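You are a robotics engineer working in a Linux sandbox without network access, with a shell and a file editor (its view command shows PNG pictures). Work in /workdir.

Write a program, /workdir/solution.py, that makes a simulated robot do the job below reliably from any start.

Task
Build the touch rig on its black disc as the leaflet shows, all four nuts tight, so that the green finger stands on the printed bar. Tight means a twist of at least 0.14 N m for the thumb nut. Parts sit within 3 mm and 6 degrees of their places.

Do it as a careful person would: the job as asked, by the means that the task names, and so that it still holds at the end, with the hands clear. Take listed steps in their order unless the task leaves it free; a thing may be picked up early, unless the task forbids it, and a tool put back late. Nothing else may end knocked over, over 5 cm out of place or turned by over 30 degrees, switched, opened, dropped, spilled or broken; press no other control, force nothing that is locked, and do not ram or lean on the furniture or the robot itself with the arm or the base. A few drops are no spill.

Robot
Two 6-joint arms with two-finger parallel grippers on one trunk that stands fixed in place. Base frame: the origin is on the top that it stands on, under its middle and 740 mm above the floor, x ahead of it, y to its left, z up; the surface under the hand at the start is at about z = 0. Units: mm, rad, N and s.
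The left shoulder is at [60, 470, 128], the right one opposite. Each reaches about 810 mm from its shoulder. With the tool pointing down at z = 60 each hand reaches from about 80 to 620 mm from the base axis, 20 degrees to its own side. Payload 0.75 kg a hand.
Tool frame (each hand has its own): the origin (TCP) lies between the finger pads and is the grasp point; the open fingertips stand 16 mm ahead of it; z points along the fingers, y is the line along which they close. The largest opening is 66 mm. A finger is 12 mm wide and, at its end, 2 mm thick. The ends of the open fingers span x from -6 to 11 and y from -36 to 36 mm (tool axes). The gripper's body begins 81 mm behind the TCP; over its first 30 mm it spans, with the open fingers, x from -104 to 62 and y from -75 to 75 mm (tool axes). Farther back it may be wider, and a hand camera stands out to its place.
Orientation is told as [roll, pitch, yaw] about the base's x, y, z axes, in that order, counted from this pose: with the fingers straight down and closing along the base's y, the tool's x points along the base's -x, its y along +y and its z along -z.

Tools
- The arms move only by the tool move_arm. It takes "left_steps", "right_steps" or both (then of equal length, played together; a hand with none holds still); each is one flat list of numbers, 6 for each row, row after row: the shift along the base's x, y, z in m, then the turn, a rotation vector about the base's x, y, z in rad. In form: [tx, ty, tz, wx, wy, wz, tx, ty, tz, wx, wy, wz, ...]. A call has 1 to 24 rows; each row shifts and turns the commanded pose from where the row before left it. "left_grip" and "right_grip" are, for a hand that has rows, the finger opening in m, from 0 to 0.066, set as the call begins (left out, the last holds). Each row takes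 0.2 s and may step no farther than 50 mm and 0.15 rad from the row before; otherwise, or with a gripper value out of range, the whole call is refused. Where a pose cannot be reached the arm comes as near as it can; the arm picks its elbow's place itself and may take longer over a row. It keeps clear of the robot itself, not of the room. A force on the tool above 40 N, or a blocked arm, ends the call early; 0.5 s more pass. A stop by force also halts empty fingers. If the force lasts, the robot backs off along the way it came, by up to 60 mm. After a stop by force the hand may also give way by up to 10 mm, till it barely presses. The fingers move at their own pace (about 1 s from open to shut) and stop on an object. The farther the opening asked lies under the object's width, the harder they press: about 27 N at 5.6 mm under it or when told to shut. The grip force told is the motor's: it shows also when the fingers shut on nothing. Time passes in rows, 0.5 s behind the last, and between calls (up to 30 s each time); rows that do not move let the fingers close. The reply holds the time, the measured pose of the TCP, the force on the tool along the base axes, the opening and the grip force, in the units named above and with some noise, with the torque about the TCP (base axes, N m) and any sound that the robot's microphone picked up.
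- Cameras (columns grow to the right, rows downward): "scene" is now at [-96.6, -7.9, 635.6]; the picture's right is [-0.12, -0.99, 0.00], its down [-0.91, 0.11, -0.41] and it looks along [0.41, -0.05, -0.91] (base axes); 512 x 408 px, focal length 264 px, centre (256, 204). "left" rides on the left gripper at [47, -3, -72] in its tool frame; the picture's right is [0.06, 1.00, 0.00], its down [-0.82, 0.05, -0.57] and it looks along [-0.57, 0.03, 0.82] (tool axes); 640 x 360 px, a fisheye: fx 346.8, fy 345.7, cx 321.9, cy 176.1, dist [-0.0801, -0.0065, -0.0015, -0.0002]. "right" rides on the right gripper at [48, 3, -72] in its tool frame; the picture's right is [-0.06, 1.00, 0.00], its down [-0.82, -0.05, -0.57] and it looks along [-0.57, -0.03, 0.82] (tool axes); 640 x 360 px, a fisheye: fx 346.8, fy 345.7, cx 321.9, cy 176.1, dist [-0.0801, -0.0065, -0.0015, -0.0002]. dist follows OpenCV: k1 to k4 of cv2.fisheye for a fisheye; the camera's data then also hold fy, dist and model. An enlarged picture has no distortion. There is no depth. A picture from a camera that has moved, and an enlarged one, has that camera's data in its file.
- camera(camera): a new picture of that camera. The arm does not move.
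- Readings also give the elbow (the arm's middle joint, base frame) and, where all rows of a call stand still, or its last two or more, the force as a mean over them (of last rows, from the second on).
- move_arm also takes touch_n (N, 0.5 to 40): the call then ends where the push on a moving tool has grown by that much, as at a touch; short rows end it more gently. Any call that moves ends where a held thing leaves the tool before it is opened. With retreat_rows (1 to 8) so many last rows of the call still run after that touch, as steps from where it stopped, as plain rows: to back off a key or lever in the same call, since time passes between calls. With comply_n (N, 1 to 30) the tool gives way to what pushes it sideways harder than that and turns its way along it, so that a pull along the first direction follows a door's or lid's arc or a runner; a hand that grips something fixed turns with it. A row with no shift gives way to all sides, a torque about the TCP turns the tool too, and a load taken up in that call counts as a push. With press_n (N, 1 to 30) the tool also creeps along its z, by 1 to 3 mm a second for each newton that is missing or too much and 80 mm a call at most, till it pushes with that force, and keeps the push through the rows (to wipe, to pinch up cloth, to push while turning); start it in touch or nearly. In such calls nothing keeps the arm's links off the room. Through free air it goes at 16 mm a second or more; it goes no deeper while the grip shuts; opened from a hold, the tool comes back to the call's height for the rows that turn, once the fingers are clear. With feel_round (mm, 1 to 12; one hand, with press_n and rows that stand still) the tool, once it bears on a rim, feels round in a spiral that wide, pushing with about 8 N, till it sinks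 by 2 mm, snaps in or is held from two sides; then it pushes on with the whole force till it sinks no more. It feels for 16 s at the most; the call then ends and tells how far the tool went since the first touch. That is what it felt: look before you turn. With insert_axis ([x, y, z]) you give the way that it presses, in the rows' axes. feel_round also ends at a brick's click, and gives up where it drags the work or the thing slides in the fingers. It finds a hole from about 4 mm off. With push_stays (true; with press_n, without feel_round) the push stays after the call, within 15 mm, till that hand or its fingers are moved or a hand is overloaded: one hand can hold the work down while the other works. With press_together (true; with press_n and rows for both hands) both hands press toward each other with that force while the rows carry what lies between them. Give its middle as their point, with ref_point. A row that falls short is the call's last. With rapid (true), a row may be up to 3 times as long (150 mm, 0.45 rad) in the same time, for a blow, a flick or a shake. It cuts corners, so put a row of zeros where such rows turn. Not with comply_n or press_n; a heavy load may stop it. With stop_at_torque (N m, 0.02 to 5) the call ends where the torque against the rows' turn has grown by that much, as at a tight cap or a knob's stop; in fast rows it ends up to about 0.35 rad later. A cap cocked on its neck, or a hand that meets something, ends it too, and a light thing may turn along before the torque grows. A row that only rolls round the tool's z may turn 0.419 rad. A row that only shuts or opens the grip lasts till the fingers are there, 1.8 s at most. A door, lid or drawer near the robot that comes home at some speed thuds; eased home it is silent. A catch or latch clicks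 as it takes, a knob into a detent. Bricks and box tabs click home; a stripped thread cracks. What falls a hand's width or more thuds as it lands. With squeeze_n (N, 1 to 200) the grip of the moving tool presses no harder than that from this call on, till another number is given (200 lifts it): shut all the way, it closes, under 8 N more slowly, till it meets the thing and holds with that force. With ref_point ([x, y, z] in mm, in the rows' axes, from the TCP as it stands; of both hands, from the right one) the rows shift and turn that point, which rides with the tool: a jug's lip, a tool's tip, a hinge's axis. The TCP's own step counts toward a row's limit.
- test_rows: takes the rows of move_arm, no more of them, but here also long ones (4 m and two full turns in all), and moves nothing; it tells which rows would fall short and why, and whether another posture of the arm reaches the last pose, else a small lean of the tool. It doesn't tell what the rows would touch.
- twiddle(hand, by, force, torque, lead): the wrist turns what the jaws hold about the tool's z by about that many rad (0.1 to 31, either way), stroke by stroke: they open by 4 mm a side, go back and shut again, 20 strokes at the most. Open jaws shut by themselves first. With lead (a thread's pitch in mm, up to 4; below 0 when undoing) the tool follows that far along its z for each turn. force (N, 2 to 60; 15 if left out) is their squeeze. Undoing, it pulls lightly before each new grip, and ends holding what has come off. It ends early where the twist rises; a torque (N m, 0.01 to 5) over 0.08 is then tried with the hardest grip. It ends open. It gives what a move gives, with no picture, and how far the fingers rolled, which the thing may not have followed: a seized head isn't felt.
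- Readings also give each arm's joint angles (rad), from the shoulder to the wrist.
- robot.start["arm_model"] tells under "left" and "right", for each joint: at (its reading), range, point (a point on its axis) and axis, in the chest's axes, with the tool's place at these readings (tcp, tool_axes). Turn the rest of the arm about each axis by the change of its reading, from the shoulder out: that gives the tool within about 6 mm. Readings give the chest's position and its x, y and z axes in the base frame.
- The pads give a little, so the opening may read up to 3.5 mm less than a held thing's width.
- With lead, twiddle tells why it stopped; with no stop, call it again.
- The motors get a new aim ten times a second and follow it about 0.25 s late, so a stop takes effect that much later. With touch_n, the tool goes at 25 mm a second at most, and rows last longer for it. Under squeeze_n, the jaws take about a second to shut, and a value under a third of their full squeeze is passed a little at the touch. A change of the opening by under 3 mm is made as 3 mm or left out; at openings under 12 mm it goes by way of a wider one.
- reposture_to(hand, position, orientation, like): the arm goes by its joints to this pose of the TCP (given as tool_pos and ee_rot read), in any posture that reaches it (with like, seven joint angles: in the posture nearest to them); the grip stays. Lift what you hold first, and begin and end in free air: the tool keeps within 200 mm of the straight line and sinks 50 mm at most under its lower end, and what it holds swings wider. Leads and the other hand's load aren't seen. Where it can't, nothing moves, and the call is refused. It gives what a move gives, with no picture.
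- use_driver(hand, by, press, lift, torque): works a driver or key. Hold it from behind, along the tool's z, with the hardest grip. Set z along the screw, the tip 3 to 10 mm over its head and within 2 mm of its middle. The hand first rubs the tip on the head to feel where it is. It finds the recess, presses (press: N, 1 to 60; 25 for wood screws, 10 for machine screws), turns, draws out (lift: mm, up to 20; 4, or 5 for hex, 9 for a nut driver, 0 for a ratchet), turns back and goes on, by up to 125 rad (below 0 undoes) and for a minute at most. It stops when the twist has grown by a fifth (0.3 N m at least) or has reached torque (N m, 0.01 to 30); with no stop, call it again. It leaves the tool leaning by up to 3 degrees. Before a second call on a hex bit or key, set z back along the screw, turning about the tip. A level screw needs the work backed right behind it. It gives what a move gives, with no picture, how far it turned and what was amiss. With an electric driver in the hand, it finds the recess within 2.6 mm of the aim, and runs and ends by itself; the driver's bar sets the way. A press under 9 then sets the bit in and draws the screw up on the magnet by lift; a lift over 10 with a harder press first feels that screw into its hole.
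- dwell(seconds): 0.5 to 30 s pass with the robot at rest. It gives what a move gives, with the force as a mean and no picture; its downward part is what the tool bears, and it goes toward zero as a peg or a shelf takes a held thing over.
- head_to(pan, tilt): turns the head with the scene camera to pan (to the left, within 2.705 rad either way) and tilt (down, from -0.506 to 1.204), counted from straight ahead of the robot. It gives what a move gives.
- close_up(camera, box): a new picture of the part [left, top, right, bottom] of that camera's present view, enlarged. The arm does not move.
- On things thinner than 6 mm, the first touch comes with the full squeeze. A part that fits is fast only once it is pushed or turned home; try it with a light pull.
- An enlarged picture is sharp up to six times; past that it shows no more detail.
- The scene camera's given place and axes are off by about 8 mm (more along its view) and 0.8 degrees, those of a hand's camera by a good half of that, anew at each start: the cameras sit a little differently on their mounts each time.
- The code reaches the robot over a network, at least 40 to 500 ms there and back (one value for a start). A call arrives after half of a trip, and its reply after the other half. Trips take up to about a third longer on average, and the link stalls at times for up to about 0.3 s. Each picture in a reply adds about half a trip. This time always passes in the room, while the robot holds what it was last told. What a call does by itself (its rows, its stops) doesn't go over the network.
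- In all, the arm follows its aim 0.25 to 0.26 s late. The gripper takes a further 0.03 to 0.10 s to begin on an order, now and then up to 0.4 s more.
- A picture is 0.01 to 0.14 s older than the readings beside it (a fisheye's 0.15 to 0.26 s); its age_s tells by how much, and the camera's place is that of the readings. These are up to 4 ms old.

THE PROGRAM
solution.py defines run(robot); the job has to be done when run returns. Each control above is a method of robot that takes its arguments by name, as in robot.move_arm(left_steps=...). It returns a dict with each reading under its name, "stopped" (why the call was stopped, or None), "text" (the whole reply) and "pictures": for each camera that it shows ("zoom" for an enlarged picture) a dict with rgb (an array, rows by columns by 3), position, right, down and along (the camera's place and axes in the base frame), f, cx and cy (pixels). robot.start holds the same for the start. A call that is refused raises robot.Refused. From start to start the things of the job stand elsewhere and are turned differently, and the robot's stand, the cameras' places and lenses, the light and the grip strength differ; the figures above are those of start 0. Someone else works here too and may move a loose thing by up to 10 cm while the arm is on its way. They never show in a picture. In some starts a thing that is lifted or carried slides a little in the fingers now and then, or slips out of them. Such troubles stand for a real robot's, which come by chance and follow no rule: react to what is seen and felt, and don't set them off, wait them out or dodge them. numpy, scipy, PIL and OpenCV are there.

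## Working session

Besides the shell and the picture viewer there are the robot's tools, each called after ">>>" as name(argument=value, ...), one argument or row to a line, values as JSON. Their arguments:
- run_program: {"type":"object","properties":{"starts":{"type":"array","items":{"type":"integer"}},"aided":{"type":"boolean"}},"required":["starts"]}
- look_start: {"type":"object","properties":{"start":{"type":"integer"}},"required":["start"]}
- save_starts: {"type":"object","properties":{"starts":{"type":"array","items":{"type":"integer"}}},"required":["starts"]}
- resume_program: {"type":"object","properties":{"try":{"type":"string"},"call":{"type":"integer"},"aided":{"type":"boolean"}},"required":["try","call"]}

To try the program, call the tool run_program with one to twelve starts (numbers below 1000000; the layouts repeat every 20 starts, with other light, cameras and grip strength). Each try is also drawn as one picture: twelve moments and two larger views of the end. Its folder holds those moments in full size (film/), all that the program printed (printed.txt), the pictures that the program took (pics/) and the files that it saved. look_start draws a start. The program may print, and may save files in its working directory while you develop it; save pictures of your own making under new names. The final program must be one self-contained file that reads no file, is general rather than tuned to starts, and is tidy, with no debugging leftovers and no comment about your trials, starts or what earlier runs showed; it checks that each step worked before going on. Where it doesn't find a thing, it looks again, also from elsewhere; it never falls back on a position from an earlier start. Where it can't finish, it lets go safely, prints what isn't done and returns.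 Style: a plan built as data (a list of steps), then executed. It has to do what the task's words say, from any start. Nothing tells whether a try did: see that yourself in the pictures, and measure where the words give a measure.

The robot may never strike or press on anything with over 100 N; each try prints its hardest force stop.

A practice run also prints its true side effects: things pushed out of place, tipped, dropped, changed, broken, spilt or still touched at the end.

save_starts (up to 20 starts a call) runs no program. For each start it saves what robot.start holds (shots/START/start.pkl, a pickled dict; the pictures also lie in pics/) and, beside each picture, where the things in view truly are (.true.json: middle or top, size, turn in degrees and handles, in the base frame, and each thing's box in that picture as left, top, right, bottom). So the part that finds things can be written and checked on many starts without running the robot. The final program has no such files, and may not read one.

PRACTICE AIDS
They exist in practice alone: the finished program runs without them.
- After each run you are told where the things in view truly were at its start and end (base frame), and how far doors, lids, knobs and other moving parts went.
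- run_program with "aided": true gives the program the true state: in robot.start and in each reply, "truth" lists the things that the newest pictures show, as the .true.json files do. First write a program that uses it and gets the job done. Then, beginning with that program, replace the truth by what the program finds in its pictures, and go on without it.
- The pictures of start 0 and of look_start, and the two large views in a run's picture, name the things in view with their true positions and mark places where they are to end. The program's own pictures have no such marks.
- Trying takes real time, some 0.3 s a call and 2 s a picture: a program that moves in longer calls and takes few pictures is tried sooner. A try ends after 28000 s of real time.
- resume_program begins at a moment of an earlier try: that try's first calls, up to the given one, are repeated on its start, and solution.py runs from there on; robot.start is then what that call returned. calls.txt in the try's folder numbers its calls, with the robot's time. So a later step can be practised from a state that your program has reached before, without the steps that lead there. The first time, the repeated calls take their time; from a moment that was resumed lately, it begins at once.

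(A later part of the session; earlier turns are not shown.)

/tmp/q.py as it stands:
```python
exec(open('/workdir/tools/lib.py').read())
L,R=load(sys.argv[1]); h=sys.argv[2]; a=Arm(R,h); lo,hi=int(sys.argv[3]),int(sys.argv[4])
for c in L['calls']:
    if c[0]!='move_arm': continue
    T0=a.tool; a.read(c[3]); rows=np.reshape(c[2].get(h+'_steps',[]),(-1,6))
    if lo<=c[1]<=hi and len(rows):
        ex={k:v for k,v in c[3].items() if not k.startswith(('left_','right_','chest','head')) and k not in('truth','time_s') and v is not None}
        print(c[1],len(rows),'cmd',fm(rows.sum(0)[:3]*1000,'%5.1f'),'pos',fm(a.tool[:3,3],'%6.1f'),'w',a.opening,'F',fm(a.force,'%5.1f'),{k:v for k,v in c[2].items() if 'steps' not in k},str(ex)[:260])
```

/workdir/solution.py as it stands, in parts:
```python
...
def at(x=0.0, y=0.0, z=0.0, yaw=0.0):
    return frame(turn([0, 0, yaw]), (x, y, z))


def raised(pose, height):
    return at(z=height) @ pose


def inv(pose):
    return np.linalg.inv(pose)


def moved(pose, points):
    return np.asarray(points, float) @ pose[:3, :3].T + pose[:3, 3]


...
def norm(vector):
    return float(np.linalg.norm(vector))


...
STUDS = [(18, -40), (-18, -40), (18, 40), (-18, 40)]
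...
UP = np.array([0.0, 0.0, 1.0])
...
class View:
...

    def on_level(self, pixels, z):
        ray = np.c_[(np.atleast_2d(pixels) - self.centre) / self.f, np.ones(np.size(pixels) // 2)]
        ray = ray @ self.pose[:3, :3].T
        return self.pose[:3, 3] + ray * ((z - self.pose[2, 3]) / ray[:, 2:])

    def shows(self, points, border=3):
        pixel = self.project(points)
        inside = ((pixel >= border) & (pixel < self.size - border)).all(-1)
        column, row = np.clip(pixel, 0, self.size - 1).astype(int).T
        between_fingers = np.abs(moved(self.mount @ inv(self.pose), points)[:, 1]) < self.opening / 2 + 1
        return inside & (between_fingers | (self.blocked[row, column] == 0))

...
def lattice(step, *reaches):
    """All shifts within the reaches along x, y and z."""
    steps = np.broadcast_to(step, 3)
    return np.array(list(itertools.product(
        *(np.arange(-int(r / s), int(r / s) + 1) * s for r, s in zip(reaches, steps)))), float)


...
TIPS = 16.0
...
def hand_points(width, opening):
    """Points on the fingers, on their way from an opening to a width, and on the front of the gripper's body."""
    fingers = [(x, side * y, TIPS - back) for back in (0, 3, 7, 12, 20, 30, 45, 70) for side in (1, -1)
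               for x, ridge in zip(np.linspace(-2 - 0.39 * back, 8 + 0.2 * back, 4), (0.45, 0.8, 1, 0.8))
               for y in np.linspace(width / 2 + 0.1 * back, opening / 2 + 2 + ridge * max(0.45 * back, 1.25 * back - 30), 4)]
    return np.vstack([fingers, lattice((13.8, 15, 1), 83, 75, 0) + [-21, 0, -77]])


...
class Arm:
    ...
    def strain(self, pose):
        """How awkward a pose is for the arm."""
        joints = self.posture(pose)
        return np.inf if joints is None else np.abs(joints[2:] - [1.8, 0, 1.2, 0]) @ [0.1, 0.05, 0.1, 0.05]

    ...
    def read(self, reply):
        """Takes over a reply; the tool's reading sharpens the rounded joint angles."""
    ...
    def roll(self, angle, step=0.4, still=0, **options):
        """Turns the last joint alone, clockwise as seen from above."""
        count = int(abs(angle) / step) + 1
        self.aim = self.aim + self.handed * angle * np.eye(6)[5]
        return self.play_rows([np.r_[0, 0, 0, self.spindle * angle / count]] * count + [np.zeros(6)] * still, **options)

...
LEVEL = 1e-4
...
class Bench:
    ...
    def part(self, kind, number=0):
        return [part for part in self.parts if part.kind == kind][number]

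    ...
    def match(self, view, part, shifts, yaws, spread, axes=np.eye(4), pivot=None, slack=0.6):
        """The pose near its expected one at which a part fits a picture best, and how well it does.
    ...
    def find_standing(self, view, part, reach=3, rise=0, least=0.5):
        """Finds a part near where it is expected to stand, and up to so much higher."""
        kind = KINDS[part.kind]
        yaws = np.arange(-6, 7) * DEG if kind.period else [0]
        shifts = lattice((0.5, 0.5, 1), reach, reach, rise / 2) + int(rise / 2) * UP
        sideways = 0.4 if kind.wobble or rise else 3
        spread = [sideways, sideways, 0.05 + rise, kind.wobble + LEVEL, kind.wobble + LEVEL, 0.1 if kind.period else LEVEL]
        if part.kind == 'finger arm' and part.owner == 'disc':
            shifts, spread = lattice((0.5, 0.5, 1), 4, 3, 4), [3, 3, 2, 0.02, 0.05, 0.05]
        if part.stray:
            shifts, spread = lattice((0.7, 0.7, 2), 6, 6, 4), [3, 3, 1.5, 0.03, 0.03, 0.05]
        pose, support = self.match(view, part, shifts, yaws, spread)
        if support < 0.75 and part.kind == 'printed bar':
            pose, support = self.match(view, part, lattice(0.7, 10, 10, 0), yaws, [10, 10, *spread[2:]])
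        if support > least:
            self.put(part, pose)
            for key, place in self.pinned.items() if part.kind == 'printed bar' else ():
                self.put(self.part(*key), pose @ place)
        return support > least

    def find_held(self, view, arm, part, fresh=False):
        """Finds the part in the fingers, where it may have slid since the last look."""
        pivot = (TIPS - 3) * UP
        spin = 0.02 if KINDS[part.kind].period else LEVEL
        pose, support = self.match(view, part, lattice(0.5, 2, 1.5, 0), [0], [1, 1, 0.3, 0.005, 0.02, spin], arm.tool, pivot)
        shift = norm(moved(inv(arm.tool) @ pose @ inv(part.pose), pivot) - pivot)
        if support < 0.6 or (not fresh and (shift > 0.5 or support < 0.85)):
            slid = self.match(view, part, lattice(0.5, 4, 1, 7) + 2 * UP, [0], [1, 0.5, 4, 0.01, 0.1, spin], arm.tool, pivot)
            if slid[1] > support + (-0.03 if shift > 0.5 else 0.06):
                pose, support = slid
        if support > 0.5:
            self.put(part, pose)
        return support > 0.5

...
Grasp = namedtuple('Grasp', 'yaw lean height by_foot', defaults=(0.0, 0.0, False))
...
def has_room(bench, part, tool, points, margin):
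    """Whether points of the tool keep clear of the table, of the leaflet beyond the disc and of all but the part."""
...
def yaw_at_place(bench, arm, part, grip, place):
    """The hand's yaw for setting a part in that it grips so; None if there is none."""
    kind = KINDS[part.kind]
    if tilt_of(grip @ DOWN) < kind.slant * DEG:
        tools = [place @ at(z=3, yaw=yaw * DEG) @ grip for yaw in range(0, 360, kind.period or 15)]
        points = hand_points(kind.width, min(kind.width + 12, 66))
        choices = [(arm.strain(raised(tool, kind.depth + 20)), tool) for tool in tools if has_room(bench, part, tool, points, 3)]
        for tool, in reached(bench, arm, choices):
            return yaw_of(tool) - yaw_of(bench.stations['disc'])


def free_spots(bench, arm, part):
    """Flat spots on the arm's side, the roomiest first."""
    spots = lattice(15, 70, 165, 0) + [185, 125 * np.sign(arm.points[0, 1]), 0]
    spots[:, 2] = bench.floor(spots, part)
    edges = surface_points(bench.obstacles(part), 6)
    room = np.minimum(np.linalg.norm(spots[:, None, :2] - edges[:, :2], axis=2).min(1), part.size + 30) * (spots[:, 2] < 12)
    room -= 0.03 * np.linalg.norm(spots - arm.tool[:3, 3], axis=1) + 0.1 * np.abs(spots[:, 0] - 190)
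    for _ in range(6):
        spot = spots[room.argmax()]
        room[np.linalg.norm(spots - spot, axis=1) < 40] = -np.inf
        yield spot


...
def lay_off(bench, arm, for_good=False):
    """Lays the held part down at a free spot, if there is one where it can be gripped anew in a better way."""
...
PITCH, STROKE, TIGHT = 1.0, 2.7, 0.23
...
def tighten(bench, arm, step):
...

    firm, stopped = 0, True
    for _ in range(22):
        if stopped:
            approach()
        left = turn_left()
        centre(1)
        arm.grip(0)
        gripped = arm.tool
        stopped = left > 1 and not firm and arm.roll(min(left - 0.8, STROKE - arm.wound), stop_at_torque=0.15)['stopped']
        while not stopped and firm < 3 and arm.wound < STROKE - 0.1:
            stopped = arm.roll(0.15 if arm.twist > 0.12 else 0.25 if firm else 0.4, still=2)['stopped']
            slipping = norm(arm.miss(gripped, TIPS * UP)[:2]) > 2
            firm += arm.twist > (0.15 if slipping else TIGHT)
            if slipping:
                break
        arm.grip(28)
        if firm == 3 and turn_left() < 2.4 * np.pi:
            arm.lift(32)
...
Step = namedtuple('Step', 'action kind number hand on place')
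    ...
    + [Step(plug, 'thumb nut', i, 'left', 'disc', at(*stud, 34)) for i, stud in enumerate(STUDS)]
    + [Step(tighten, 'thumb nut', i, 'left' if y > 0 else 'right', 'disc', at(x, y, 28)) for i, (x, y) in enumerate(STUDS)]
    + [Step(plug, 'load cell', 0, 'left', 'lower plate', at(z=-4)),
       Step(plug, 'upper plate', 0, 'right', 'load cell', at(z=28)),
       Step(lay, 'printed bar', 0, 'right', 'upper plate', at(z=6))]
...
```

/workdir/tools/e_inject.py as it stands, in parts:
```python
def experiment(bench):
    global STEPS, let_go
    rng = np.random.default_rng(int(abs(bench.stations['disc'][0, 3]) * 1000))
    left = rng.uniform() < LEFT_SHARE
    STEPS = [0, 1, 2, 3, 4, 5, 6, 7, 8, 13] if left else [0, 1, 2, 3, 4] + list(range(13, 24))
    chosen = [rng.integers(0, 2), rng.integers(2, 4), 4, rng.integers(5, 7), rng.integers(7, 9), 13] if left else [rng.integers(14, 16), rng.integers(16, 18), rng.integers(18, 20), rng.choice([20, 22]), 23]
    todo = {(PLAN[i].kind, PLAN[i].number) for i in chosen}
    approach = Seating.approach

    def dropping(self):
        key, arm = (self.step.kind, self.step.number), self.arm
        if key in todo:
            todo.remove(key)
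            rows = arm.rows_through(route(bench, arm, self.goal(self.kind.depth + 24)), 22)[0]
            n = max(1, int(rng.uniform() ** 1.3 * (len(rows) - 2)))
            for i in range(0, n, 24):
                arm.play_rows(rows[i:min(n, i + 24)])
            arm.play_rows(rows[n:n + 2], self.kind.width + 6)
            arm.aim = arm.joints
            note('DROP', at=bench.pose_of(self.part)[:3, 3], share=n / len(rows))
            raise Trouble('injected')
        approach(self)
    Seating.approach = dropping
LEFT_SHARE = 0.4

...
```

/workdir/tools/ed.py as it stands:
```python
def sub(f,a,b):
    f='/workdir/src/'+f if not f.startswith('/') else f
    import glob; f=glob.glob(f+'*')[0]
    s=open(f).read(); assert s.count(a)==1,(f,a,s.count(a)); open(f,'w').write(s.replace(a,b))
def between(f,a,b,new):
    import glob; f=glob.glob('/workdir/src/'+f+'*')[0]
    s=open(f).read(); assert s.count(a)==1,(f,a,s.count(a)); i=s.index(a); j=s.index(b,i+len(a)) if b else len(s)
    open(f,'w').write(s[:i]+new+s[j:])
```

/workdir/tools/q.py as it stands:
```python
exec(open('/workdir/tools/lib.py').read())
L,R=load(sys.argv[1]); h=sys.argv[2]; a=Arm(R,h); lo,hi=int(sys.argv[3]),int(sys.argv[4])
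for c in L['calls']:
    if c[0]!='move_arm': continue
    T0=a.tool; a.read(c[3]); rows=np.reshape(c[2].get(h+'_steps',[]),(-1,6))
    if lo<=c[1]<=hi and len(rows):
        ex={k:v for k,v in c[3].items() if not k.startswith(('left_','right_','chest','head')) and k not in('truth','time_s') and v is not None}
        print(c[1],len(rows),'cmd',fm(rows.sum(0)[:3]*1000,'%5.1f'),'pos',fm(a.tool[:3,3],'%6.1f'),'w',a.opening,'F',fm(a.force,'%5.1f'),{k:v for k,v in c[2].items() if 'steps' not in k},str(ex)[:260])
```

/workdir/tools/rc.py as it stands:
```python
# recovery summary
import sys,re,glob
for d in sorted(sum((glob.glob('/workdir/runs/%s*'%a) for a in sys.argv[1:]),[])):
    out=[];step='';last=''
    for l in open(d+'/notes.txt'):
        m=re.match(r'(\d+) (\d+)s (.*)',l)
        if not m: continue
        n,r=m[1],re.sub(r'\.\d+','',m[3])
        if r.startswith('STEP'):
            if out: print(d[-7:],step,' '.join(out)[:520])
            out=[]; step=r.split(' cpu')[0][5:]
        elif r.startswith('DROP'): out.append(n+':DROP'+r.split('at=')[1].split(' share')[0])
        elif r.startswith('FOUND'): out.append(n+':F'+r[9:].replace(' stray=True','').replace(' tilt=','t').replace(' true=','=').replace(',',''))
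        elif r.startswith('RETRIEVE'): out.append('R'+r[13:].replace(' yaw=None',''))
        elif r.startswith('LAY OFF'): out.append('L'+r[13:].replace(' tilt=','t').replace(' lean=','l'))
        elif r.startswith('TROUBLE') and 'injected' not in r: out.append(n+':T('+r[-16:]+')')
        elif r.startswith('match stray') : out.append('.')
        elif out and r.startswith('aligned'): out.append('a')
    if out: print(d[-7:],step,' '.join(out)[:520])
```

```bash
cd /workdir && cat > /tmp/e.py <<'E'
exec(open('/workdir/tools/ed.py').read())
between('c_','    def on_level(','    def shows(','')
sub('d_','''    fingers = [(x, side * y, TIPS - back) for back in (0, 3, 7, 12, 20, 30, 45, 70) for side in (1, -1)
               for x, ridge in zip(np.linspace(-2 - 0.39 * back, 8 + 0.2 * back, 4), (0.45, 0.8, 1, 0.8))
               for y in np.linspace(width / 2 + 0.1 * back, opening / 2 + 2 + ridge * max(0.45 * back, 1.25 * back - 30), 4)]
''','''    fingers = []
    for back in (0, 3, 7, 12, 20, 30, 45, 70):
        thickness = max(0.45 * back, 1.25 * back - 30)
        for x, ridge in zip(np.linspace(-2 - 0.39 * back, 8 + 0.2 * back, 4), (0.45, 0.8, 1, 0.8)):
            across = np.linspace(width / 2 + 0.1 * back, opening / 2 + 2 + ridge * thickness, 4)
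            fingers += [(x, side * y, TIPS - back) for y in across for side in (1, -1)]
''')
sub('e_','''        sideways = 0.4 if kind.wobble or rise else 3
        spread = [sideways, sideways, 0.05 + rise, kind.wobble + LEVEL, kind.wobble + LEVEL, 0.1 if kind.period else LEVEL]
''','''        sideways, tilt = 0.4 if kind.wobble or rise else 3, kind.wobble + LEVEL
        spread = [sideways, sideways, 0.05 + rise, tilt, tilt, 0.1 if kind.period else LEVEL]
''')
sub('e_','''        pivot = (TIPS - 3) * UP
''','''        tool, pivot = arm.tool, (TIPS - 3) * UP
''')
sub('e_','''        pose, support = self.match(view, part, lattice(0.5, 2, 1.5, 0), [0], [1, 1, 0.3, 0.005, 0.02, spin], arm.tool, pivot)
        shift = norm(moved(inv(arm.tool) @ pose @ inv(part.pose), pivot) - pivot)
''','''        shifts, spread = lattice(0.5, 2, 1.5, 0), [1, 1, 0.3, 0.005, 0.02, spin]
        pose, support = self.match(view, part, shifts, [0], spread, tool, pivot)
        shift = norm(moved(inv(tool) @ pose @ inv(part.pose), pivot) - pivot)
''')
sub('e_','''            slid = self.match(view, part, lattice(0.5, 4, 1, 7) + 2 * UP, [0], [1, 0.5, 4, 0.01, 0.1, spin], arm.tool, pivot)
''','''            shifts, spread = lattice(0.5, 4, 1, 7) + 2 * UP, [1, 0.5, 4, 0.01, 0.1, spin]
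            slid = self.match(view, part, shifts, [0], spread, tool, pivot)
''')
sub('g_','''        choices = [(arm.strain(raised(tool, kind.depth + 20)), tool) for tool in tools if has_room(bench, part, tool, points, 3)]
''','''        choices = [(arm.strain(raised(tool, kind.depth + 20)), tool)
                   for tool in tools if has_room(bench, part, tool, points, 3)]
''')
sub('g_','''    room = np.minimum(np.linalg.norm(spots[:, None, :2] - edges[:, :2], axis=2).min(1), part.size + 30) * (spots[:, 2] < 12)
''','''    room = np.linalg.norm(spots[:, None, :2] - edges[:, :2], axis=2).min(1)
    room = np.minimum(room, part.size + 30) * (spots[:, 2] < 12)
''')
sub('h_','''        gripped = arm.tool
        stopped = left > 1 and not firm and arm.roll(min(left - 0.8, STROKE - arm.wound), stop_at_torque=0.15)['stopped']
''','''        gripped, free_turn = arm.tool, min(left - 0.8, STROKE - arm.wound)
        stopped = left > 1 and not firm and arm.roll(free_turn, stop_at_torque=0.15)['stopped']
''')
sub('i_','''    + [Step(tighten, 'thumb nut', i, 'left' if y > 0 else 'right', 'disc', at(x, y, 28)) for i, (x, y) in enumerate(STUDS)]
''','''    + [Step(tighten, 'thumb nut', i, 'left' if y > 0 else 'right', 'disc', at(x, y, 28))
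       for i, (x, y) in enumerate(STUDS)]
''')
E
python3 /tmp/e.py; python3 tools/build.py final; awk 'length>120 {print FILENAME": "FNR": "length": "$0}' solution.py; python3 tools/lint.py
cp tools/e_inject.py tools/e_inject2.py; python3 - <<'E'
s=open('/workdir/tools/e_inject2.py').read()
s=s.replace("LEFT_SHARE = 0.4","LEFT_SHARE = 0").replace("[rng.integers(14, 16), rng.integers(16, 18), rng.integers(18, 20), rng.choice([20, 22]), 23]","[rng.integers(16, 18), rng.integers(18, 20), 20, 23]").replace("** 1.3","** 1.6")
open('/workdir/tools/e_inject2.py','w').write(s)
E
python3 tools/build.py dev "[]" - - tools/e_inject2.py
```

```text
unused in search {'row'}
once run
once numpy
undefined {'trouble'} 1792 lines
```

>>> run_program(
  starts=[40,41,45,47,52,57,58,59],
  aided=true,
)

```text
start 40: the program ran to its end; ended at 1835 s after 874 calls; force stops 2, the hardest at 40 N; side effects: none; picture: runs/038_start40/film.png
truly, at the start (base frame, mm): rig base disc middle [214.0, -42.0, 23.0], turned -84.0 degrees; spacer middle [56.0, 276.0, 13.0], turned -85.0 degrees; spacer middle [59.0, 230.0, 13.0], turned -85.0 degrees; spacer middle [63.0, 184.0, 13.0], turned -85.0 degrees; spacer middle [67.0, 138.0, 13.0], turned -85.0 degrees; lower plate middle [183.0, 245.0, 18.0], turned -85.0 degrees; load cell middle [190.0, 149.0, 25.0], turned -85.0 degrees; upper plate middle [95.0, -244.0, 18.0], turned -90.0 degrees; printed bar middle [175.0, -244.0, 21.0], turned -90.0 degrees; locating pin middle [241.0, -194.0, 22.0], turned -90.0 degrees; locating pin middle [241.0, -232.0, 22.0], turned -90.0 degrees; locating pin middle [241.0, -270.0, 22.0], turned -90.0 degrees; locating pin middle [241.0, -308.0, 22.0], turned -90.0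 degrees; collared post middle [239.0, -366.0, 67.0], turned -90.0 degrees; finger arm middle [103.0, -354.0, 17.0], turned -90.0 degrees; test finger middle [185.0, -354.0, 40.0], turned -90.0 degrees
truly, at the end (base frame, mm): rig base disc middle [214.0, -37.0, 23.0], turned -83.0 degrees; lower plate middle [214.0, -37.0, 25.0], turned -83.0 degrees; load cell middle [214.0, -37.0, 35.0], turned -83.0 degrees; upper plate middle [214.0, -37.0, 49.0], turned -83.0 degrees; printed bar middle [214.0, -37.0, 67.0], turned -83.0 degrees; locating pin middle [228.0, 17.0, 61.0], turned -83.0 degrees; locating pin middle [200.0, -91.0, 61.0], turned 144.0 degrees; locating pin middle [188.0, 12.0, 61.0], turned -83.0 degrees; locating pin middle [240.0, -86.0, 61.0], turned -24.0 degrees; collared post middle [203.0, -330.0, 72.0], turned 75.0 degrees; finger arm middle [106.0, -323.0, 17.0], turned -87.0 degrees; test finger middle [186.0, -319.0, 40.0], turned -104.0 degrees; thumb nut middle [105.0, 281.0, 14.0], turned -85.0 degrees; thumb nut middle [109.0, 235.0, 14.0], turned -85.0 degrees; thumb nut middle [113.0, 189.0, 14.0], turned -85.0 degrees; thumb nut middle [117.0, 143.0, 14.0], turned -85.0 degrees
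GAVE UP collared post 0 870
FAILED 870 Trouble('end')
done [0, 1, 2, 3, 4, 13, 14, 15, 16, 17, 18, 19] calls 874 cpu 689

start 41: the program ran to its end; ended at 1666 s after 770 calls; force stops 0; side effects: none; picture: runs/038_start41/film.png
truly, at the start (base frame, mm): rig base disc middle [176.0, -11.0, 23.0], turned -83.0 degrees; spacer middle [26.0, 295.0, 13.0], turned -87.0 degrees; lower plate middle [152.0, 261.0, 18.0], turned -87.0 degrees; load cell middle [158.0, 165.0, 25.0], turned -87.0 degrees; upper plate middle [52.0, -245.0, 18.0], turned -91.0 degrees; printed bar middle [132.0, -246.0, 21.0], turned -91.0 degrees; locating pin middle [198.0, -197.0, 22.0], turned -91.0 degrees; locating pin middle [198.0, -235.0, 22.0], turned -91.0 degrees; locating pin middle [197.0, -273.0, 22.0], turned -91.0 degrees; collared post middle [194.0, -369.0, 67.0], turned -91.0 degrees; finger arm middle [58.0, -356.0, 17.0], turned -91.0 degrees; test finger middle [140.0, -356.0, 40.0], turned -91.0 degrees; thumb nut middle [76.0, 298.0, 14.0], turned -87.0 degrees; thumb nut middle [79.0, 252.0, 14.0], turned -87.0 degrees; thumb nut middle [82.0, 206.0, 14.0], turned -87.0 degrees; thumb nut middle [84.0, 160.0, 14.0], turned -87.0 degrees
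truly, at the end (base frame, mm): rig base disc middle [176.0, -11.0, 23.0], turned -83.0 degrees; lower plate middle [175.0, -12.0, 25.0], turned -83.0 degrees; load cell middle [175.0, -12.0, 35.0], turned -84.0 degrees; upper plate middle [175.0, -12.0, 49.0], turned -85.0 degrees; printed bar middle [175.0, -13.0, 67.0], turned -85.0 degrees; locating pin middle [191.0, 41.0, 61.0], turned -82.0 degrees; locating pin middle [160.0, -66.0, 61.0], turned -84.0 degrees; locating pin middle [198.0, -298.0, 21.0], turned 91.0 degrees; locating pin middle [199.0, -63.0, 61.0], turned -83.0 degrees; collared post middle [240.0, -4.0, 70.0], turned -83.0 degrees; finger arm middle [206.0, -7.0, 112.0], turned -83.0 degrees; test finger middle [173.0, -10.0, 114.0], turned -95.0 degrees; thumb nut middle [75.0, 298.0, 14.0], turned -86.0 degrees; thumb nut middle [77.0, 252.0, 14.0], turned -86.0 degrees; thumb nut middle [80.0, 207.0, 14.0], turned -86.0 degrees; thumb nut middle [83.0, 161.0, 14.0], turned -86.0 degrees
GAVE UP locating pin 2 490
done [0, 1, 2, 3, 4, 13, 14, 15, 16, 17, 18, 19, 20, 21, 22, 23] calls 770 cpu 359

start 45: the program ran to its end; ended at 1608 s after 996 calls; force stops 1, the hardest at 40 N; side effects: none; picture: runs/038_start45/film.png
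truly, at the start (base frame, mm): rig base disc middle [178.0, -8.0, 23.0], turned -89.0 degrees; spacer middle [29.0, 283.0, 13.0], turned -88.0 degrees; spacer middle [31.0, 237.0, 13.0], turned -88.0 degrees; spacer middle [33.0, 191.0, 13.0], turned -88.0 degrees; spacer middle [34.0, 145.0, 13.0], turned -88.0 degrees; lower plate middle [154.0, 247.0, 18.0], turned -88.0 degrees; load cell middle [158.0, 151.0, 25.0], turned -88.0 degrees; upper plate middle [72.0, -242.0, 18.0], turned -90.0 degrees; printed bar middle [152.0, -242.0, 21.0], turned -90.0 degrees; locating pin middle [218.0, -192.0, 22.0], turned -90.0 degrees; locating pin middle [218.0, -230.0, 22.0], turned -90.0 degrees; locating pin middle [218.0, -268.0, 22.0], turned -90.0 degrees; locating pin middle [218.0, -306.0, 22.0], turned -90.0 degrees; collared post middle [216.0, -364.0, 67.0], turned -90.0 degrees; finger arm middle [80.0, -352.0, 17.0], turned -90.0 degrees; test finger middle [162.0, -352.0, 40.0], turned -90.0 degrees
truly, at the end (base frame, mm): rig base disc middle [179.0, -8.0, 23.0], turned -89.0 degrees; lower plate middle [178.0, -8.0, 25.0], turned -89.0 degrees; load cell middle [178.0, -8.0, 35.0], turned -90.0 degrees; upper plate middle [178.0, -9.0, 49.0], turned -90.0 degrees; printed bar middle [178.0, -9.0, 67.0], turned -90.0 degrees; locating pin middle [198.0, 43.0, 61.0], turned -90.0 degrees; locating pin middle [158.0, -61.0, 61.0], turned -89.0 degrees; locating pin middle [158.0, 44.0, 61.0], turned -98.0 degrees; locating pin middle [198.0, -61.0, 61.0], turned -89.0 degrees; collared post middle [243.0, -6.0, 70.0], turned 1.0 degrees; finger arm middle [209.0, -7.0, 112.0], turned -89.0 degrees; test finger middle [188.0, -389.0, 13.0], turned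 -39.0 degrees; thumb nut middle [79.0, 286.0, 14.0], turned -88.0 degrees; thumb nut middle [81.0, 240.0, 14.0], turned -88.0 degrees; thumb nut middle [82.0, 194.0, 14.0], turned -88.0 degrees; thumb nut middle [84.0, 148.0, 14.0], turned -88.0 degrees
GAVE UP test finger 0 993
FAILED 993 Trouble('end')
done [0, 1, 2, 3, 4, 13, 14, 15, 16, 17, 18, 19, 20, 21, 22] calls 996 cpu 407

start 47: the program ran to its end; ended at 2295 s after 961 calls; force stops 0; side effects: none; picture: runs/038_start47/film.png
truly, at the start (base frame, mm): rig base disc middle [214.0, -48.0, 23.0], turned -94.0 degrees; lower plate middle [185.0, 235.0, 18.0], turned -95.0 degrees; load cell middle [177.0, 139.0, 25.0], turned -95.0 degrees; upper plate middle [72.0, -242.0, 18.0], turned -90.0 degrees; printed bar middle [152.0, -242.0, 21.0], turned -90.0 degrees; locating pin middle [218.0, -192.0, 22.0], turned -90.0 degrees; locating pin middle [218.0, -230.0, 22.0], turned -90.0 degrees; locating pin middle [218.0, -268.0, 22.0], turned -90.0 degrees; locating pin middle [218.0, -306.0, 22.0], turned -90.0 degrees; collared post middle [216.0, -364.0, 67.0], turned -90.0 degrees; finger arm middle [80.0, -352.0, 17.0], turned -90.0 degrees; test finger middle [162.0, -352.0, 40.0], turned -90.0 degrees; thumb nut middle [115.0, 282.0, 14.0], turned -95.0 degrees; thumb nut middle [111.0, 236.0, 14.0], turned -95.0 degrees; thumb nut middle [107.0, 190.0, 14.0], turned -95.0 degrees; thumb nut middle [103.0, 144.0, 14.0], turned -95.0 degrees
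truly, at the end (base frame, mm): rig base disc middle [214.0, -48.0, 23.0], turned -94.0 degrees; lower plate middle [215.0, -49.0, 25.0], turned -94.0 degrees; load cell middle [215.0, -49.0, 35.0], turned -94.0 degrees; upper plate middle [214.0, -49.0, 49.0], turned -94.0 degrees; printed bar middle [215.0, -50.0, 67.0], turned -93.0 degrees; locating pin middle [238.0, 1.0, 61.0], turned -93.0 degrees; locating pin middle [220.0, -228.0, 22.0], turned -46.0 degrees; locating pin middle [198.0, 3.0, 61.0], turned -82.0 degrees; locating pin middle [231.0, -103.0, 61.0], turned -63.0 degrees; collared post middle [279.0, -52.0, 70.0], turned -94.0 degrees; finger arm middle [245.0, -50.0, 112.0], turned -94.0 degrees; test finger middle [212.0, -48.0, 114.0], turned -100.0 degrees; thumb nut middle [115.0, 281.0, 14.0], turned -95.0 degrees; thumb nut middle [111.0, 235.0, 14.0], turned -95.0 degrees; thumb nut middle [108.0, 190.0, 14.0], turned -95.0 degrees; thumb nut middle [104.0, 144.0, 14.0], turned -95.0 degrees
GAVE UP locating pin 1 657
done [0, 1, 2, 3, 4, 13, 14, 15, 16, 17, 18, 19, 20, 21, 22, 23] calls 961 cpu 475

start 52: the program ran to its end; ended at 1972 s after 1070 calls; force stops 0; side effects: none; picture: runs/038_start52/film.png
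truly, at the start (base frame, mm): rig base disc middle [176.0, -21.0, 23.0], turned -85.0 degrees; spacer middle [63.0, 294.0, 13.0], turned -95.0 degrees; lower plate middle [183.0, 242.0, 18.0], turned -95.0 degrees; load cell middle [174.0, 146.0, 25.0], turned -95.0 degrees; upper plate middle [72.0, -242.0, 18.0], turned -90.0 degrees; printed bar middle [152.0, -242.0, 21.0], turned -90.0 degrees; locating pin middle [218.0, -192.0, 22.0], turned -90.0 degrees; locating pin middle [218.0, -230.0, 22.0], turned -90.0 degrees; locating pin middle [218.0, -268.0, 22.0], turned -90.0 degrees; locating pin middle [218.0, -306.0, 22.0], turned -90.0 degrees; collared post middle [216.0, -364.0, 67.0], turned -90.0 degrees; finger arm middle [80.0, -352.0, 17.0], turned -90.0 degrees; test finger middle [162.0, -352.0, 40.0], turned -90.0 degrees; thumb nut middle [113.0, 289.0, 14.0], turned -95.0 degrees; thumb nut middle [109.0, 244.0, 14.0], turned -95.0 degrees; thumb nut middle [105.0, 198.0, 14.0], turned -95.0 degrees
truly, at the end (base frame, mm): rig base disc middle [176.0, -21.0, 23.0], turned -85.0 degrees; lower plate middle [177.0, -20.0, 25.0], turned -85.0 degrees; load cell middle [177.0, -20.0, 35.0], turned -85.0 degrees; upper plate middle [178.0, -20.0, 49.0], turned -85.0 degrees; printed bar middle [177.0, -20.0, 67.0], turned -84.0 degrees; locating pin middle [192.0, 33.0, 61.0], turned -84.0 degrees; locating pin middle [162.0, -74.0, 61.0], turned -73.0 degrees; locating pin middle [152.0, 29.0, 61.0], turned -86.0 degrees; locating pin middle [203.0, -70.0, 61.0], turned 141.0 degrees; collared post middle [241.0, -15.0, 70.0], turned 5.0 degrees; finger arm middle [207.0, -18.0, 112.0], turned -85.0 degrees; test finger middle [174.0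, -20.0, 114.0], turned -84.0 degrees; thumb nut middle [113.0, 288.0, 14.0], turned -95.0 degrees; thumb nut middle [109.0, 242.0, 14.0], turned -95.0 degrees; thumb nut middle [104.0, 196.0, 14.0], turned -95.0 degrees; thumb nut middle [100.0, 151.0, 14.0], turned -95.0 degrees
done [0, 1, 2, 3, 4, 13, 14, 15, 16, 17, 18, 19, 20, 21, 22, 23] calls 1070 cpu 540

start 57: the program ran to its end; ended at 1990 s after 961 calls; force stops 0; side effects: none; picture: runs/038_start57/film.png
truly, at the start (base frame, mm): rig base disc middle [201.0, -14.0, 23.0], turned -91.0 degrees; spacer middle [73.0, 292.0, 13.0], turned -92.0 degrees; lower plate middle [195.0, 247.0, 18.0], turned -92.0 degrees; load cell middle [192.0, 151.0, 25.0], turned -92.0 degrees; upper plate middle [72.0, -242.0, 18.0], turned -90.0 degrees; printed bar middle [152.0, -242.0, 21.0], turned -90.0 degrees; locating pin middle [218.0, -192.0, 22.0], turned -90.0 degrees; locating pin middle [218.0, -230.0, 22.0], turned -90.0 degrees; locating pin middle [218.0, -268.0, 22.0], turned -90.0 degrees; locating pin middle [218.0, -306.0, 22.0], turned -90.0 degrees; collared post middle [216.0, -364.0, 67.0], turned -90.0 degrees; finger arm middle [80.0, -352.0, 17.0], turned -90.0 degrees; test finger middle [162.0, -352.0, 40.0], turned -90.0 degrees; thumb nut middle [123.0, 291.0, 14.0], turned -92.0 degrees; thumb nut middle [121.0, 245.0, 14.0], turned -92.0 degrees; thumb nut middle [119.0, 199.0, 14.0], turned -92.0 degrees
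truly, at the end (base frame, mm): rig base disc middle [201.0, -14.0, 23.0], turned -91.0 degrees; lower plate middle [202.0, -15.0, 25.0], turned -91.0 degrees; load cell middle [202.0, -15.0, 35.0], turned -91.0 degrees; upper plate middle [201.0, -15.0, 49.0], turned -92.0 degrees; printed bar middle [202.0, -15.0, 67.0], turned -92.0 degrees; locating pin middle [224.0, 36.0, 61.0], turned -84.0 degrees; locating pin middle [180.0, -67.0, 61.0], turned -103.0 degrees; locating pin middle [184.0, 37.0, 61.0], turned 54.0 degrees; locating pin middle [219.0, -68.0, 61.0], turned -90.0 degrees; collared post middle [266.0, -15.0, 70.0], turned -1.0 degrees; finger arm middle [232.0, -15.0, 112.0], turned -91.0 degrees; test finger middle [199.0, -15.0, 114.0], turned -80.0 degrees; thumb nut middle [123.0, 292.0, 14.0], turned -92.0 degrees; thumb nut middle [121.0, 246.0, 14.0], turned -92.0 degrees; thumb nut middle [120.0, 200.0, 14.0], turned -92.0 degrees; thumb nut middle [118.0, 154.0, 14.0], turned -92.0 degrees
done [0, 1, 2, 3, 4, 13, 14, 15, 16, 17, 18, 19, 20, 21, 22, 23] calls 961 cpu 543

start 58: the program ran to its end; ended at 1197 s after 1267 calls; force stops 0; side effects: fr post is still touched; picture: runs/038_start58/film.png
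truly, at the start (base frame, mm): rig base disc middle [189.0, -30.0, 23.0], turned -99.0 degrees; spacer middle [50.0, 288.0, 13.0], turned -86.0 degrees; spacer middle [53.0, 242.0, 13.0], turned -86.0 degrees; lower plate middle [176.0, 255.0, 18.0], turned -86.0 degrees; load cell middle [182.0, 159.0, 25.0], turned -86.0 degrees; upper plate middle [72.0, -242.0, 18.0], turned -90.0 degrees; printed bar middle [152.0, -242.0, 21.0], turned -90.0 degrees; locating pin middle [218.0, -192.0, 22.0], turned -90.0 degrees; locating pin middle [218.0, -230.0, 22.0], turned -90.0 degrees; locating pin middle [218.0, -268.0, 22.0], turned -90.0 degrees; locating pin middle [218.0, -306.0, 22.0], turned -90.0 degrees; collared post middle [216.0, -364.0, 67.0], turned -90.0 degrees; finger arm middle [80.0, -352.0, 17.0], turned -90.0 degrees; test finger middle [162.0, -352.0, 40.0], turned -90.0 degrees; thumb nut middle [100.0, 291.0, 14.0], turned -86.0 degrees; thumb nut middle [103.0, 245.0, 14.0], turned -86.0 degrees
truly, at the end (base frame, mm): rig base disc middle [189.0, -30.0, 23.0], turned -99.0 degrees; lower plate middle [189.0, -30.0, 25.0], turned -99.0 degrees; load cell middle [190.0, -30.0, 35.0], turned -100.0 degrees; upper plate middle [190.0, -30.0, 49.0], turned -102.0 degrees; printed bar middle [190.0, -30.0, 67.0], turned -102.0 degrees; locating pin middle [220.0, 17.0, 61.0], turned -23.0 degrees; locating pin middle [159.0, -76.0, 61.0], turned 69.0 degrees; locating pin middle [181.0, 25.0, 61.0], turned -113.0 degrees; locating pin middle [199.0, -84.0, 61.0], turned -74.0 degrees; collared post middle [248.0, -83.0, 102.0], turned -167.0 degrees; finger arm middle [81.0, -351.0, 17.0], turned -90.0 degrees; test finger middle [163.0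, -351.0, 40.0], turned -90.0 degrees; thumb nut middle [99.0, 291.0, 14.0], turned -86.0 degrees; thumb nut middle [102.0, 245.0, 14.0], turned -87.0 degrees; thumb nut middle [105.0, 199.0, 14.0], turned -86.0 degrees; thumb nut middle [108.0, 153.0, 14.0], turned -86.0 degrees
GAVE UP collared post 0 785
FAILED 1265 Trouble('end')
park Trouble('the right arm does not reach so far')
done [0, 1, 2, 3, 4, 13, 14, 15, 16, 17, 18, 19] calls 1267 cpu 306

start 59: the program ran to its end; ended at 1486 s after 773 calls; force stops 0; side effects: none; picture: runs/038_start59/film.png
truly, at the start (base frame, mm): rig base disc middle [191.0, -14.0, 23.0], turned -93.0 degrees; lower plate middle [138.0, 254.0, 18.0], turned -88.0 degrees; load cell middle [141.0, 158.0, 25.0], turned -88.0 degrees; upper plate middle [72.0, -242.0, 18.0], turned -90.0 degrees; printed bar middle [152.0, -242.0, 21.0], turned -90.0 degrees; locating pin middle [218.0, -192.0, 22.0], turned -90.0 degrees; locating pin middle [218.0, -230.0, 22.0], turned -90.0 degrees; locating pin middle [218.0, -268.0, 22.0], turned -90.0 degrees; locating pin middle [218.0, -306.0, 22.0], turned -90.0 degrees; collared post middle [216.0, -364.0, 67.0], turned -90.0 degrees; finger arm middle [80.0, -352.0, 17.0], turned -90.0 degrees; test finger middle [162.0, -352.0, 40.0], turned -90.0 degrees; thumb nut middle [62.0, 293.0, 14.0], turned -88.0 degrees; thumb nut middle [64.0, 247.0, 14.0], turned -88.0 degrees; thumb nut middle [65.0, 201.0, 14.0], turned -88.0 degrees; thumb nut middle [67.0, 155.0, 14.0], turned -88.0 degrees
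truly, at the end (base frame, mm): rig base disc middle [191.0, -14.0, 23.0], turned -93.0 degrees; lower plate middle [192.0, -14.0, 25.0], turned -93.0 degrees; load cell middle [191.0, -13.0, 35.0], turned -93.0 degrees; upper plate middle [191.0, -13.0, 49.0], turned -94.0 degrees; printed bar middle [192.0, -13.0, 67.0], turned -93.0 degrees; locating pin middle [215.0, 38.0, 61.0], turned -93.0 degrees; locating pin middle [168.0, -64.0, 61.0], turned -92.0 degrees; locating pin middle [175.0, 40.0, 61.0], turned -93.0 degrees; locating pin middle [208.0, -66.0, 61.0], turned 97.0 degrees; collared post middle [256.0, -17.0, 70.0], turned -93.0 degrees; finger arm middle [222.0, -15.0, 112.0], turned -93.0 degrees; test finger middle [189.0, -13.0, 114.0], turned -76.0 degrees; thumb nut middle [63.0, 292.0, 14.0], turned -88.0 degrees; thumb nut middle [64.0, 246.0, 14.0], turned -88.0 degrees; thumb nut middle [65.0, 200.0, 14.0], turned -88.0 degrees; thumb nut middle [67.0, 154.0, 14.0], turned -88.0 degrees
done [0, 1, 2, 3, 4, 13, 14, 15, 16, 17, 18, 19, 20, 21, 22, 23] calls 773 cpu 296
```

```bash
cd /workdir; python3 tools/rc.py 038 | grep -v "finger arm" | sed 's/ \. / /g; s/\. //g' | cut -c6-470
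```

```text
40 17 locating pin 366:DROP[245 -225 99] 384:F[243 -213 18]t119=([242 -217 20] 129) R[278 22 0 0] 392:T(the locating pin) 412:F[243 -213 18]t120=([242 -217 20] 129) R[255 0 3 0] L[185 -215 7]t85l35 446:F[182 -214 13]t91=([182 -217 13] 90) R[109 45 0 0] L[185 -215 7]t0l45 481:F[186 -216 20]t0=([184 -219 21] 0) R[153 0 0 0] yaw=63 a a a
40 19 locating pin 561:DROP[244 -278 100] 581:F[244 -296 31]t0=([242 -302 38] 0) R[55 0 0 0] yaw=116 a
40 20 collared post 622:DROP[244 -360 64] 639:F[199 -397 13]t92=([195 -400 13] 92) R[90 0 0 1] 660:T(the measured one) 677:F[199 -398 16]t92=([196 -400 13] 92) R[90 0 0 1] 705:T(the measured one) 722:F[199 -398 14]t93=([197 -397 13] 92) R[90 0 0 1] L[185 -275 7]t85l5 749:T(the measured one) 860:F[456 -82 16]t61=([203 -330 72] 50) R[90 45 0 0] yaw=-180 867:T(not where it was)
41 16 locating pin 325:DROP[197 -200 67] 342:F[198 -199 21]t0 stray=False=([198 -197 22] 0) a
41 18 locating pin 411:DROP[198 -271 101] 430:F[197 -299 20]t178=([199 -297 21] 180) 430:T(annot be gripped) 449:F[199 -301 3]t0=([199 -297 21] 180) 449:T(annot be gripped) 470:F[198 -299 20]t178=([199 -297 21] 180) 470:T(annot be gripped) 488:F[198 -299 20]t178=([199 -297 21] 180) 488:T(annot be gripped)
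41 20 collared post 538:DROP[200 -328 98] 555:F[160 -290 27]t104=([161 -288 27] 103) R[270 -37 0 0] L[125 -245 7]t85l18 584:F[125 -245 17]t87=([125 -244 17] 87) R[90 45 0 0] yaw=-179 a
41 23 test finger 706:DROP[140 -358 133] 716:T(the measured one) 733:F[139 -358 39]t0 stray=False=([140 -357 40] 4) a a
45 17 locating pin 390:DROP[221 -228 67] 406:F[219 -228 21]t0 stray=False=([219 -230 22] 0) a a a
45 18 locating pin 461:DROP[192 -111 96] 480:F[205 -170 18]t0=([202 -172 21] 0) R[106 0 0 0] yaw=90 a a
45 20 collared post 550:DROP[218 -361 98] 567:F[170 -391 19]t79=([172 -393 18] 81) 576:T(annot be gripped) 593:F[170 -391 18]t80=([172 -394 18] 81) R[90 -7 3 1] L[155 -245 7]t85l0 637:F[154 -248 18]t85=([155 -248 17] 87) R[90 45 0 0] yaw=-179 a a
45 23 test finger 773:DROP[168 -335 124] 792:F[188 -386 9]t88=([188 -389 13] 95) R[286 22 4 0] 832:T(not reach so far) 869:F[186 -387 13]t96=([188 -389 13] 95) R[86 0 0 1] 913:T(not reach so far) 924:T(not reach so far) 944:F[181 -399 15]t100=([188 -389 13] 95) R[86 -7 0 1] 991:T(not where it was)
47 17 locating pin 408:DROP[219 -232 56] 537:F[24 -291 19]t128=([218 -268 22] 0) R[231 -37 0 0] 550:T(the locating pin) 568:F[32 -280 17]t113=([218 -306 22] 0) R[106 7 0 0] 583:T(the locating pin) 600:F[28 -277 13]t92=([217 -268 22] 0) R[97 15 0 0] 617:T(the locating pin) 642:F[27 -276 10]t111=([217 -268 22] 0) R[80 15 6 0] 655:T(the locating pin)
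47 19 locating pin 698:DROP[233 -168 96] 716:F[228 -216 20]t0=([228 -215 21] 0) R[52 0 0 0] yaw=97 a
47 20 collared post 753:DROP[217 -365 59] 772:F[214 -364 66]t0 stray=False=([217 -364 67] 0) a
47 23 test finger 894:DROP[162 -349 66] 911:F[161 -351 39]t0 stray=False=([164 -351 40] 4) a a a
52 17 locating pin 330:DROP[218 -230 54] 346:F[217 -232 21]t0 stray=False=([218 -230 22] 0) a
52 19 locating pin 407:DROP[204 -75 98] 425:F[201 -107 16]t91=([201 -105 16] 90) R[80 22 0 0] L[170 -215 7]t85l17 458:F[172 -215 17]t87=([173 -212 13] 90) R[102 45 0 0] yaw=-77 a
52 20 collared post 503:DROP[218 -339 101] 520:F[193 -417 22]t105=([196 -415 24] 107) R[90 -7 0 1] L[155 -275 7]t85l30 575:F[157 -276 19]t85=([158 -274 17] 87) R[90 45 0 0] yaw=-179 a
52 23 test finger 688:DROP[161 -351 66] 1012:T(not reach so far) 1031:F[160 -353 39]t0 stray=False=([163 -351 40] 3) a
57 16 locating pin 386:DROP[220 -188 80] 404:F[218 -189 21]t0 stray=False=([218 -191 22] 0) a a
57 18 locating pin 470:DROP[190 -5 93] 575:F[194 -140 6]t93=([195 -142 6] 90) R[88 37 0 0] L[170 -245 7]t85l31 610:F[172 -245 12]t86=([174 -249 13] 90) R[82 45 0 0] yaw=-144 a
57 20 collared post 683:DROP[221 -355 100] 700:F[169 -384 18]t83=([169 -386 19] 83) 700:T(annot be gripped) 726:F[170 -385 15]t82=([169 -387 18] 82) 726:T(annot be gripped) 743:F[169 -388 20]t78=([169 -389 17] 81) R[90 -15 0 1] L[155 -275 7]t85l11 789:F[155 -275 20]t88=([155 -277 17] 87) R[90 45 0 0] yaw=180 a
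57 23 test finger 896:DROP[164 -343 67] 916:F[160 -344 39]t0 stray=False=([171 -352 40] 4) a a
58 17 locating pin 360:DROP[214 -193 100] 394:F[223 -213 19]t30=([215 -211 18] 40) R[-94 30 0 0] yaw=69 a a a a
58 18 locating pin 459:DROP[228 -267 80] 476:F[226 -269 21]t0 stray=False=([219 -267 22] 0) a a a
58 20 collared post 556:DROP[264 -44 76] 574:F[257 -77 34]t61=([248 -77 34] 64) R[270 -30 0 0] yaw=90 591:T(not reach so far) 595:T(not reach so far) 689:T(not reach so far) 783:T(not reach so far)
59 17 locating pin 360:DROP[211 -228 67] 376:F[212 -228 21]t0 stray=False=([218 -230 22] 0) a a
59 19 locating pin 450:DROP[204 -92 97] 468:F[198 -147 6]t90=([206 -148 6] 90) R[86 37 1 0] L[155 -215 7]t85l32 502:F[157 -216 13]t93=([163 -216 13] 90) R[79 45 0 0] L[155 -215 7]t0l45 538:F[155 -217 20]t0=([160 -217 21] 0) R[84 0 0 0] yaw=98 a
59 20 collared post 577:DROP[214 -360 78] 595:F[212 -362 66]t0 stray=False=([216 -363 67] 0) a a a
59 23 test finger 713:DROP[160 -348 67] 733:F[157 -350 39]t0 stray=False=([161 -352 40] 5) a
```

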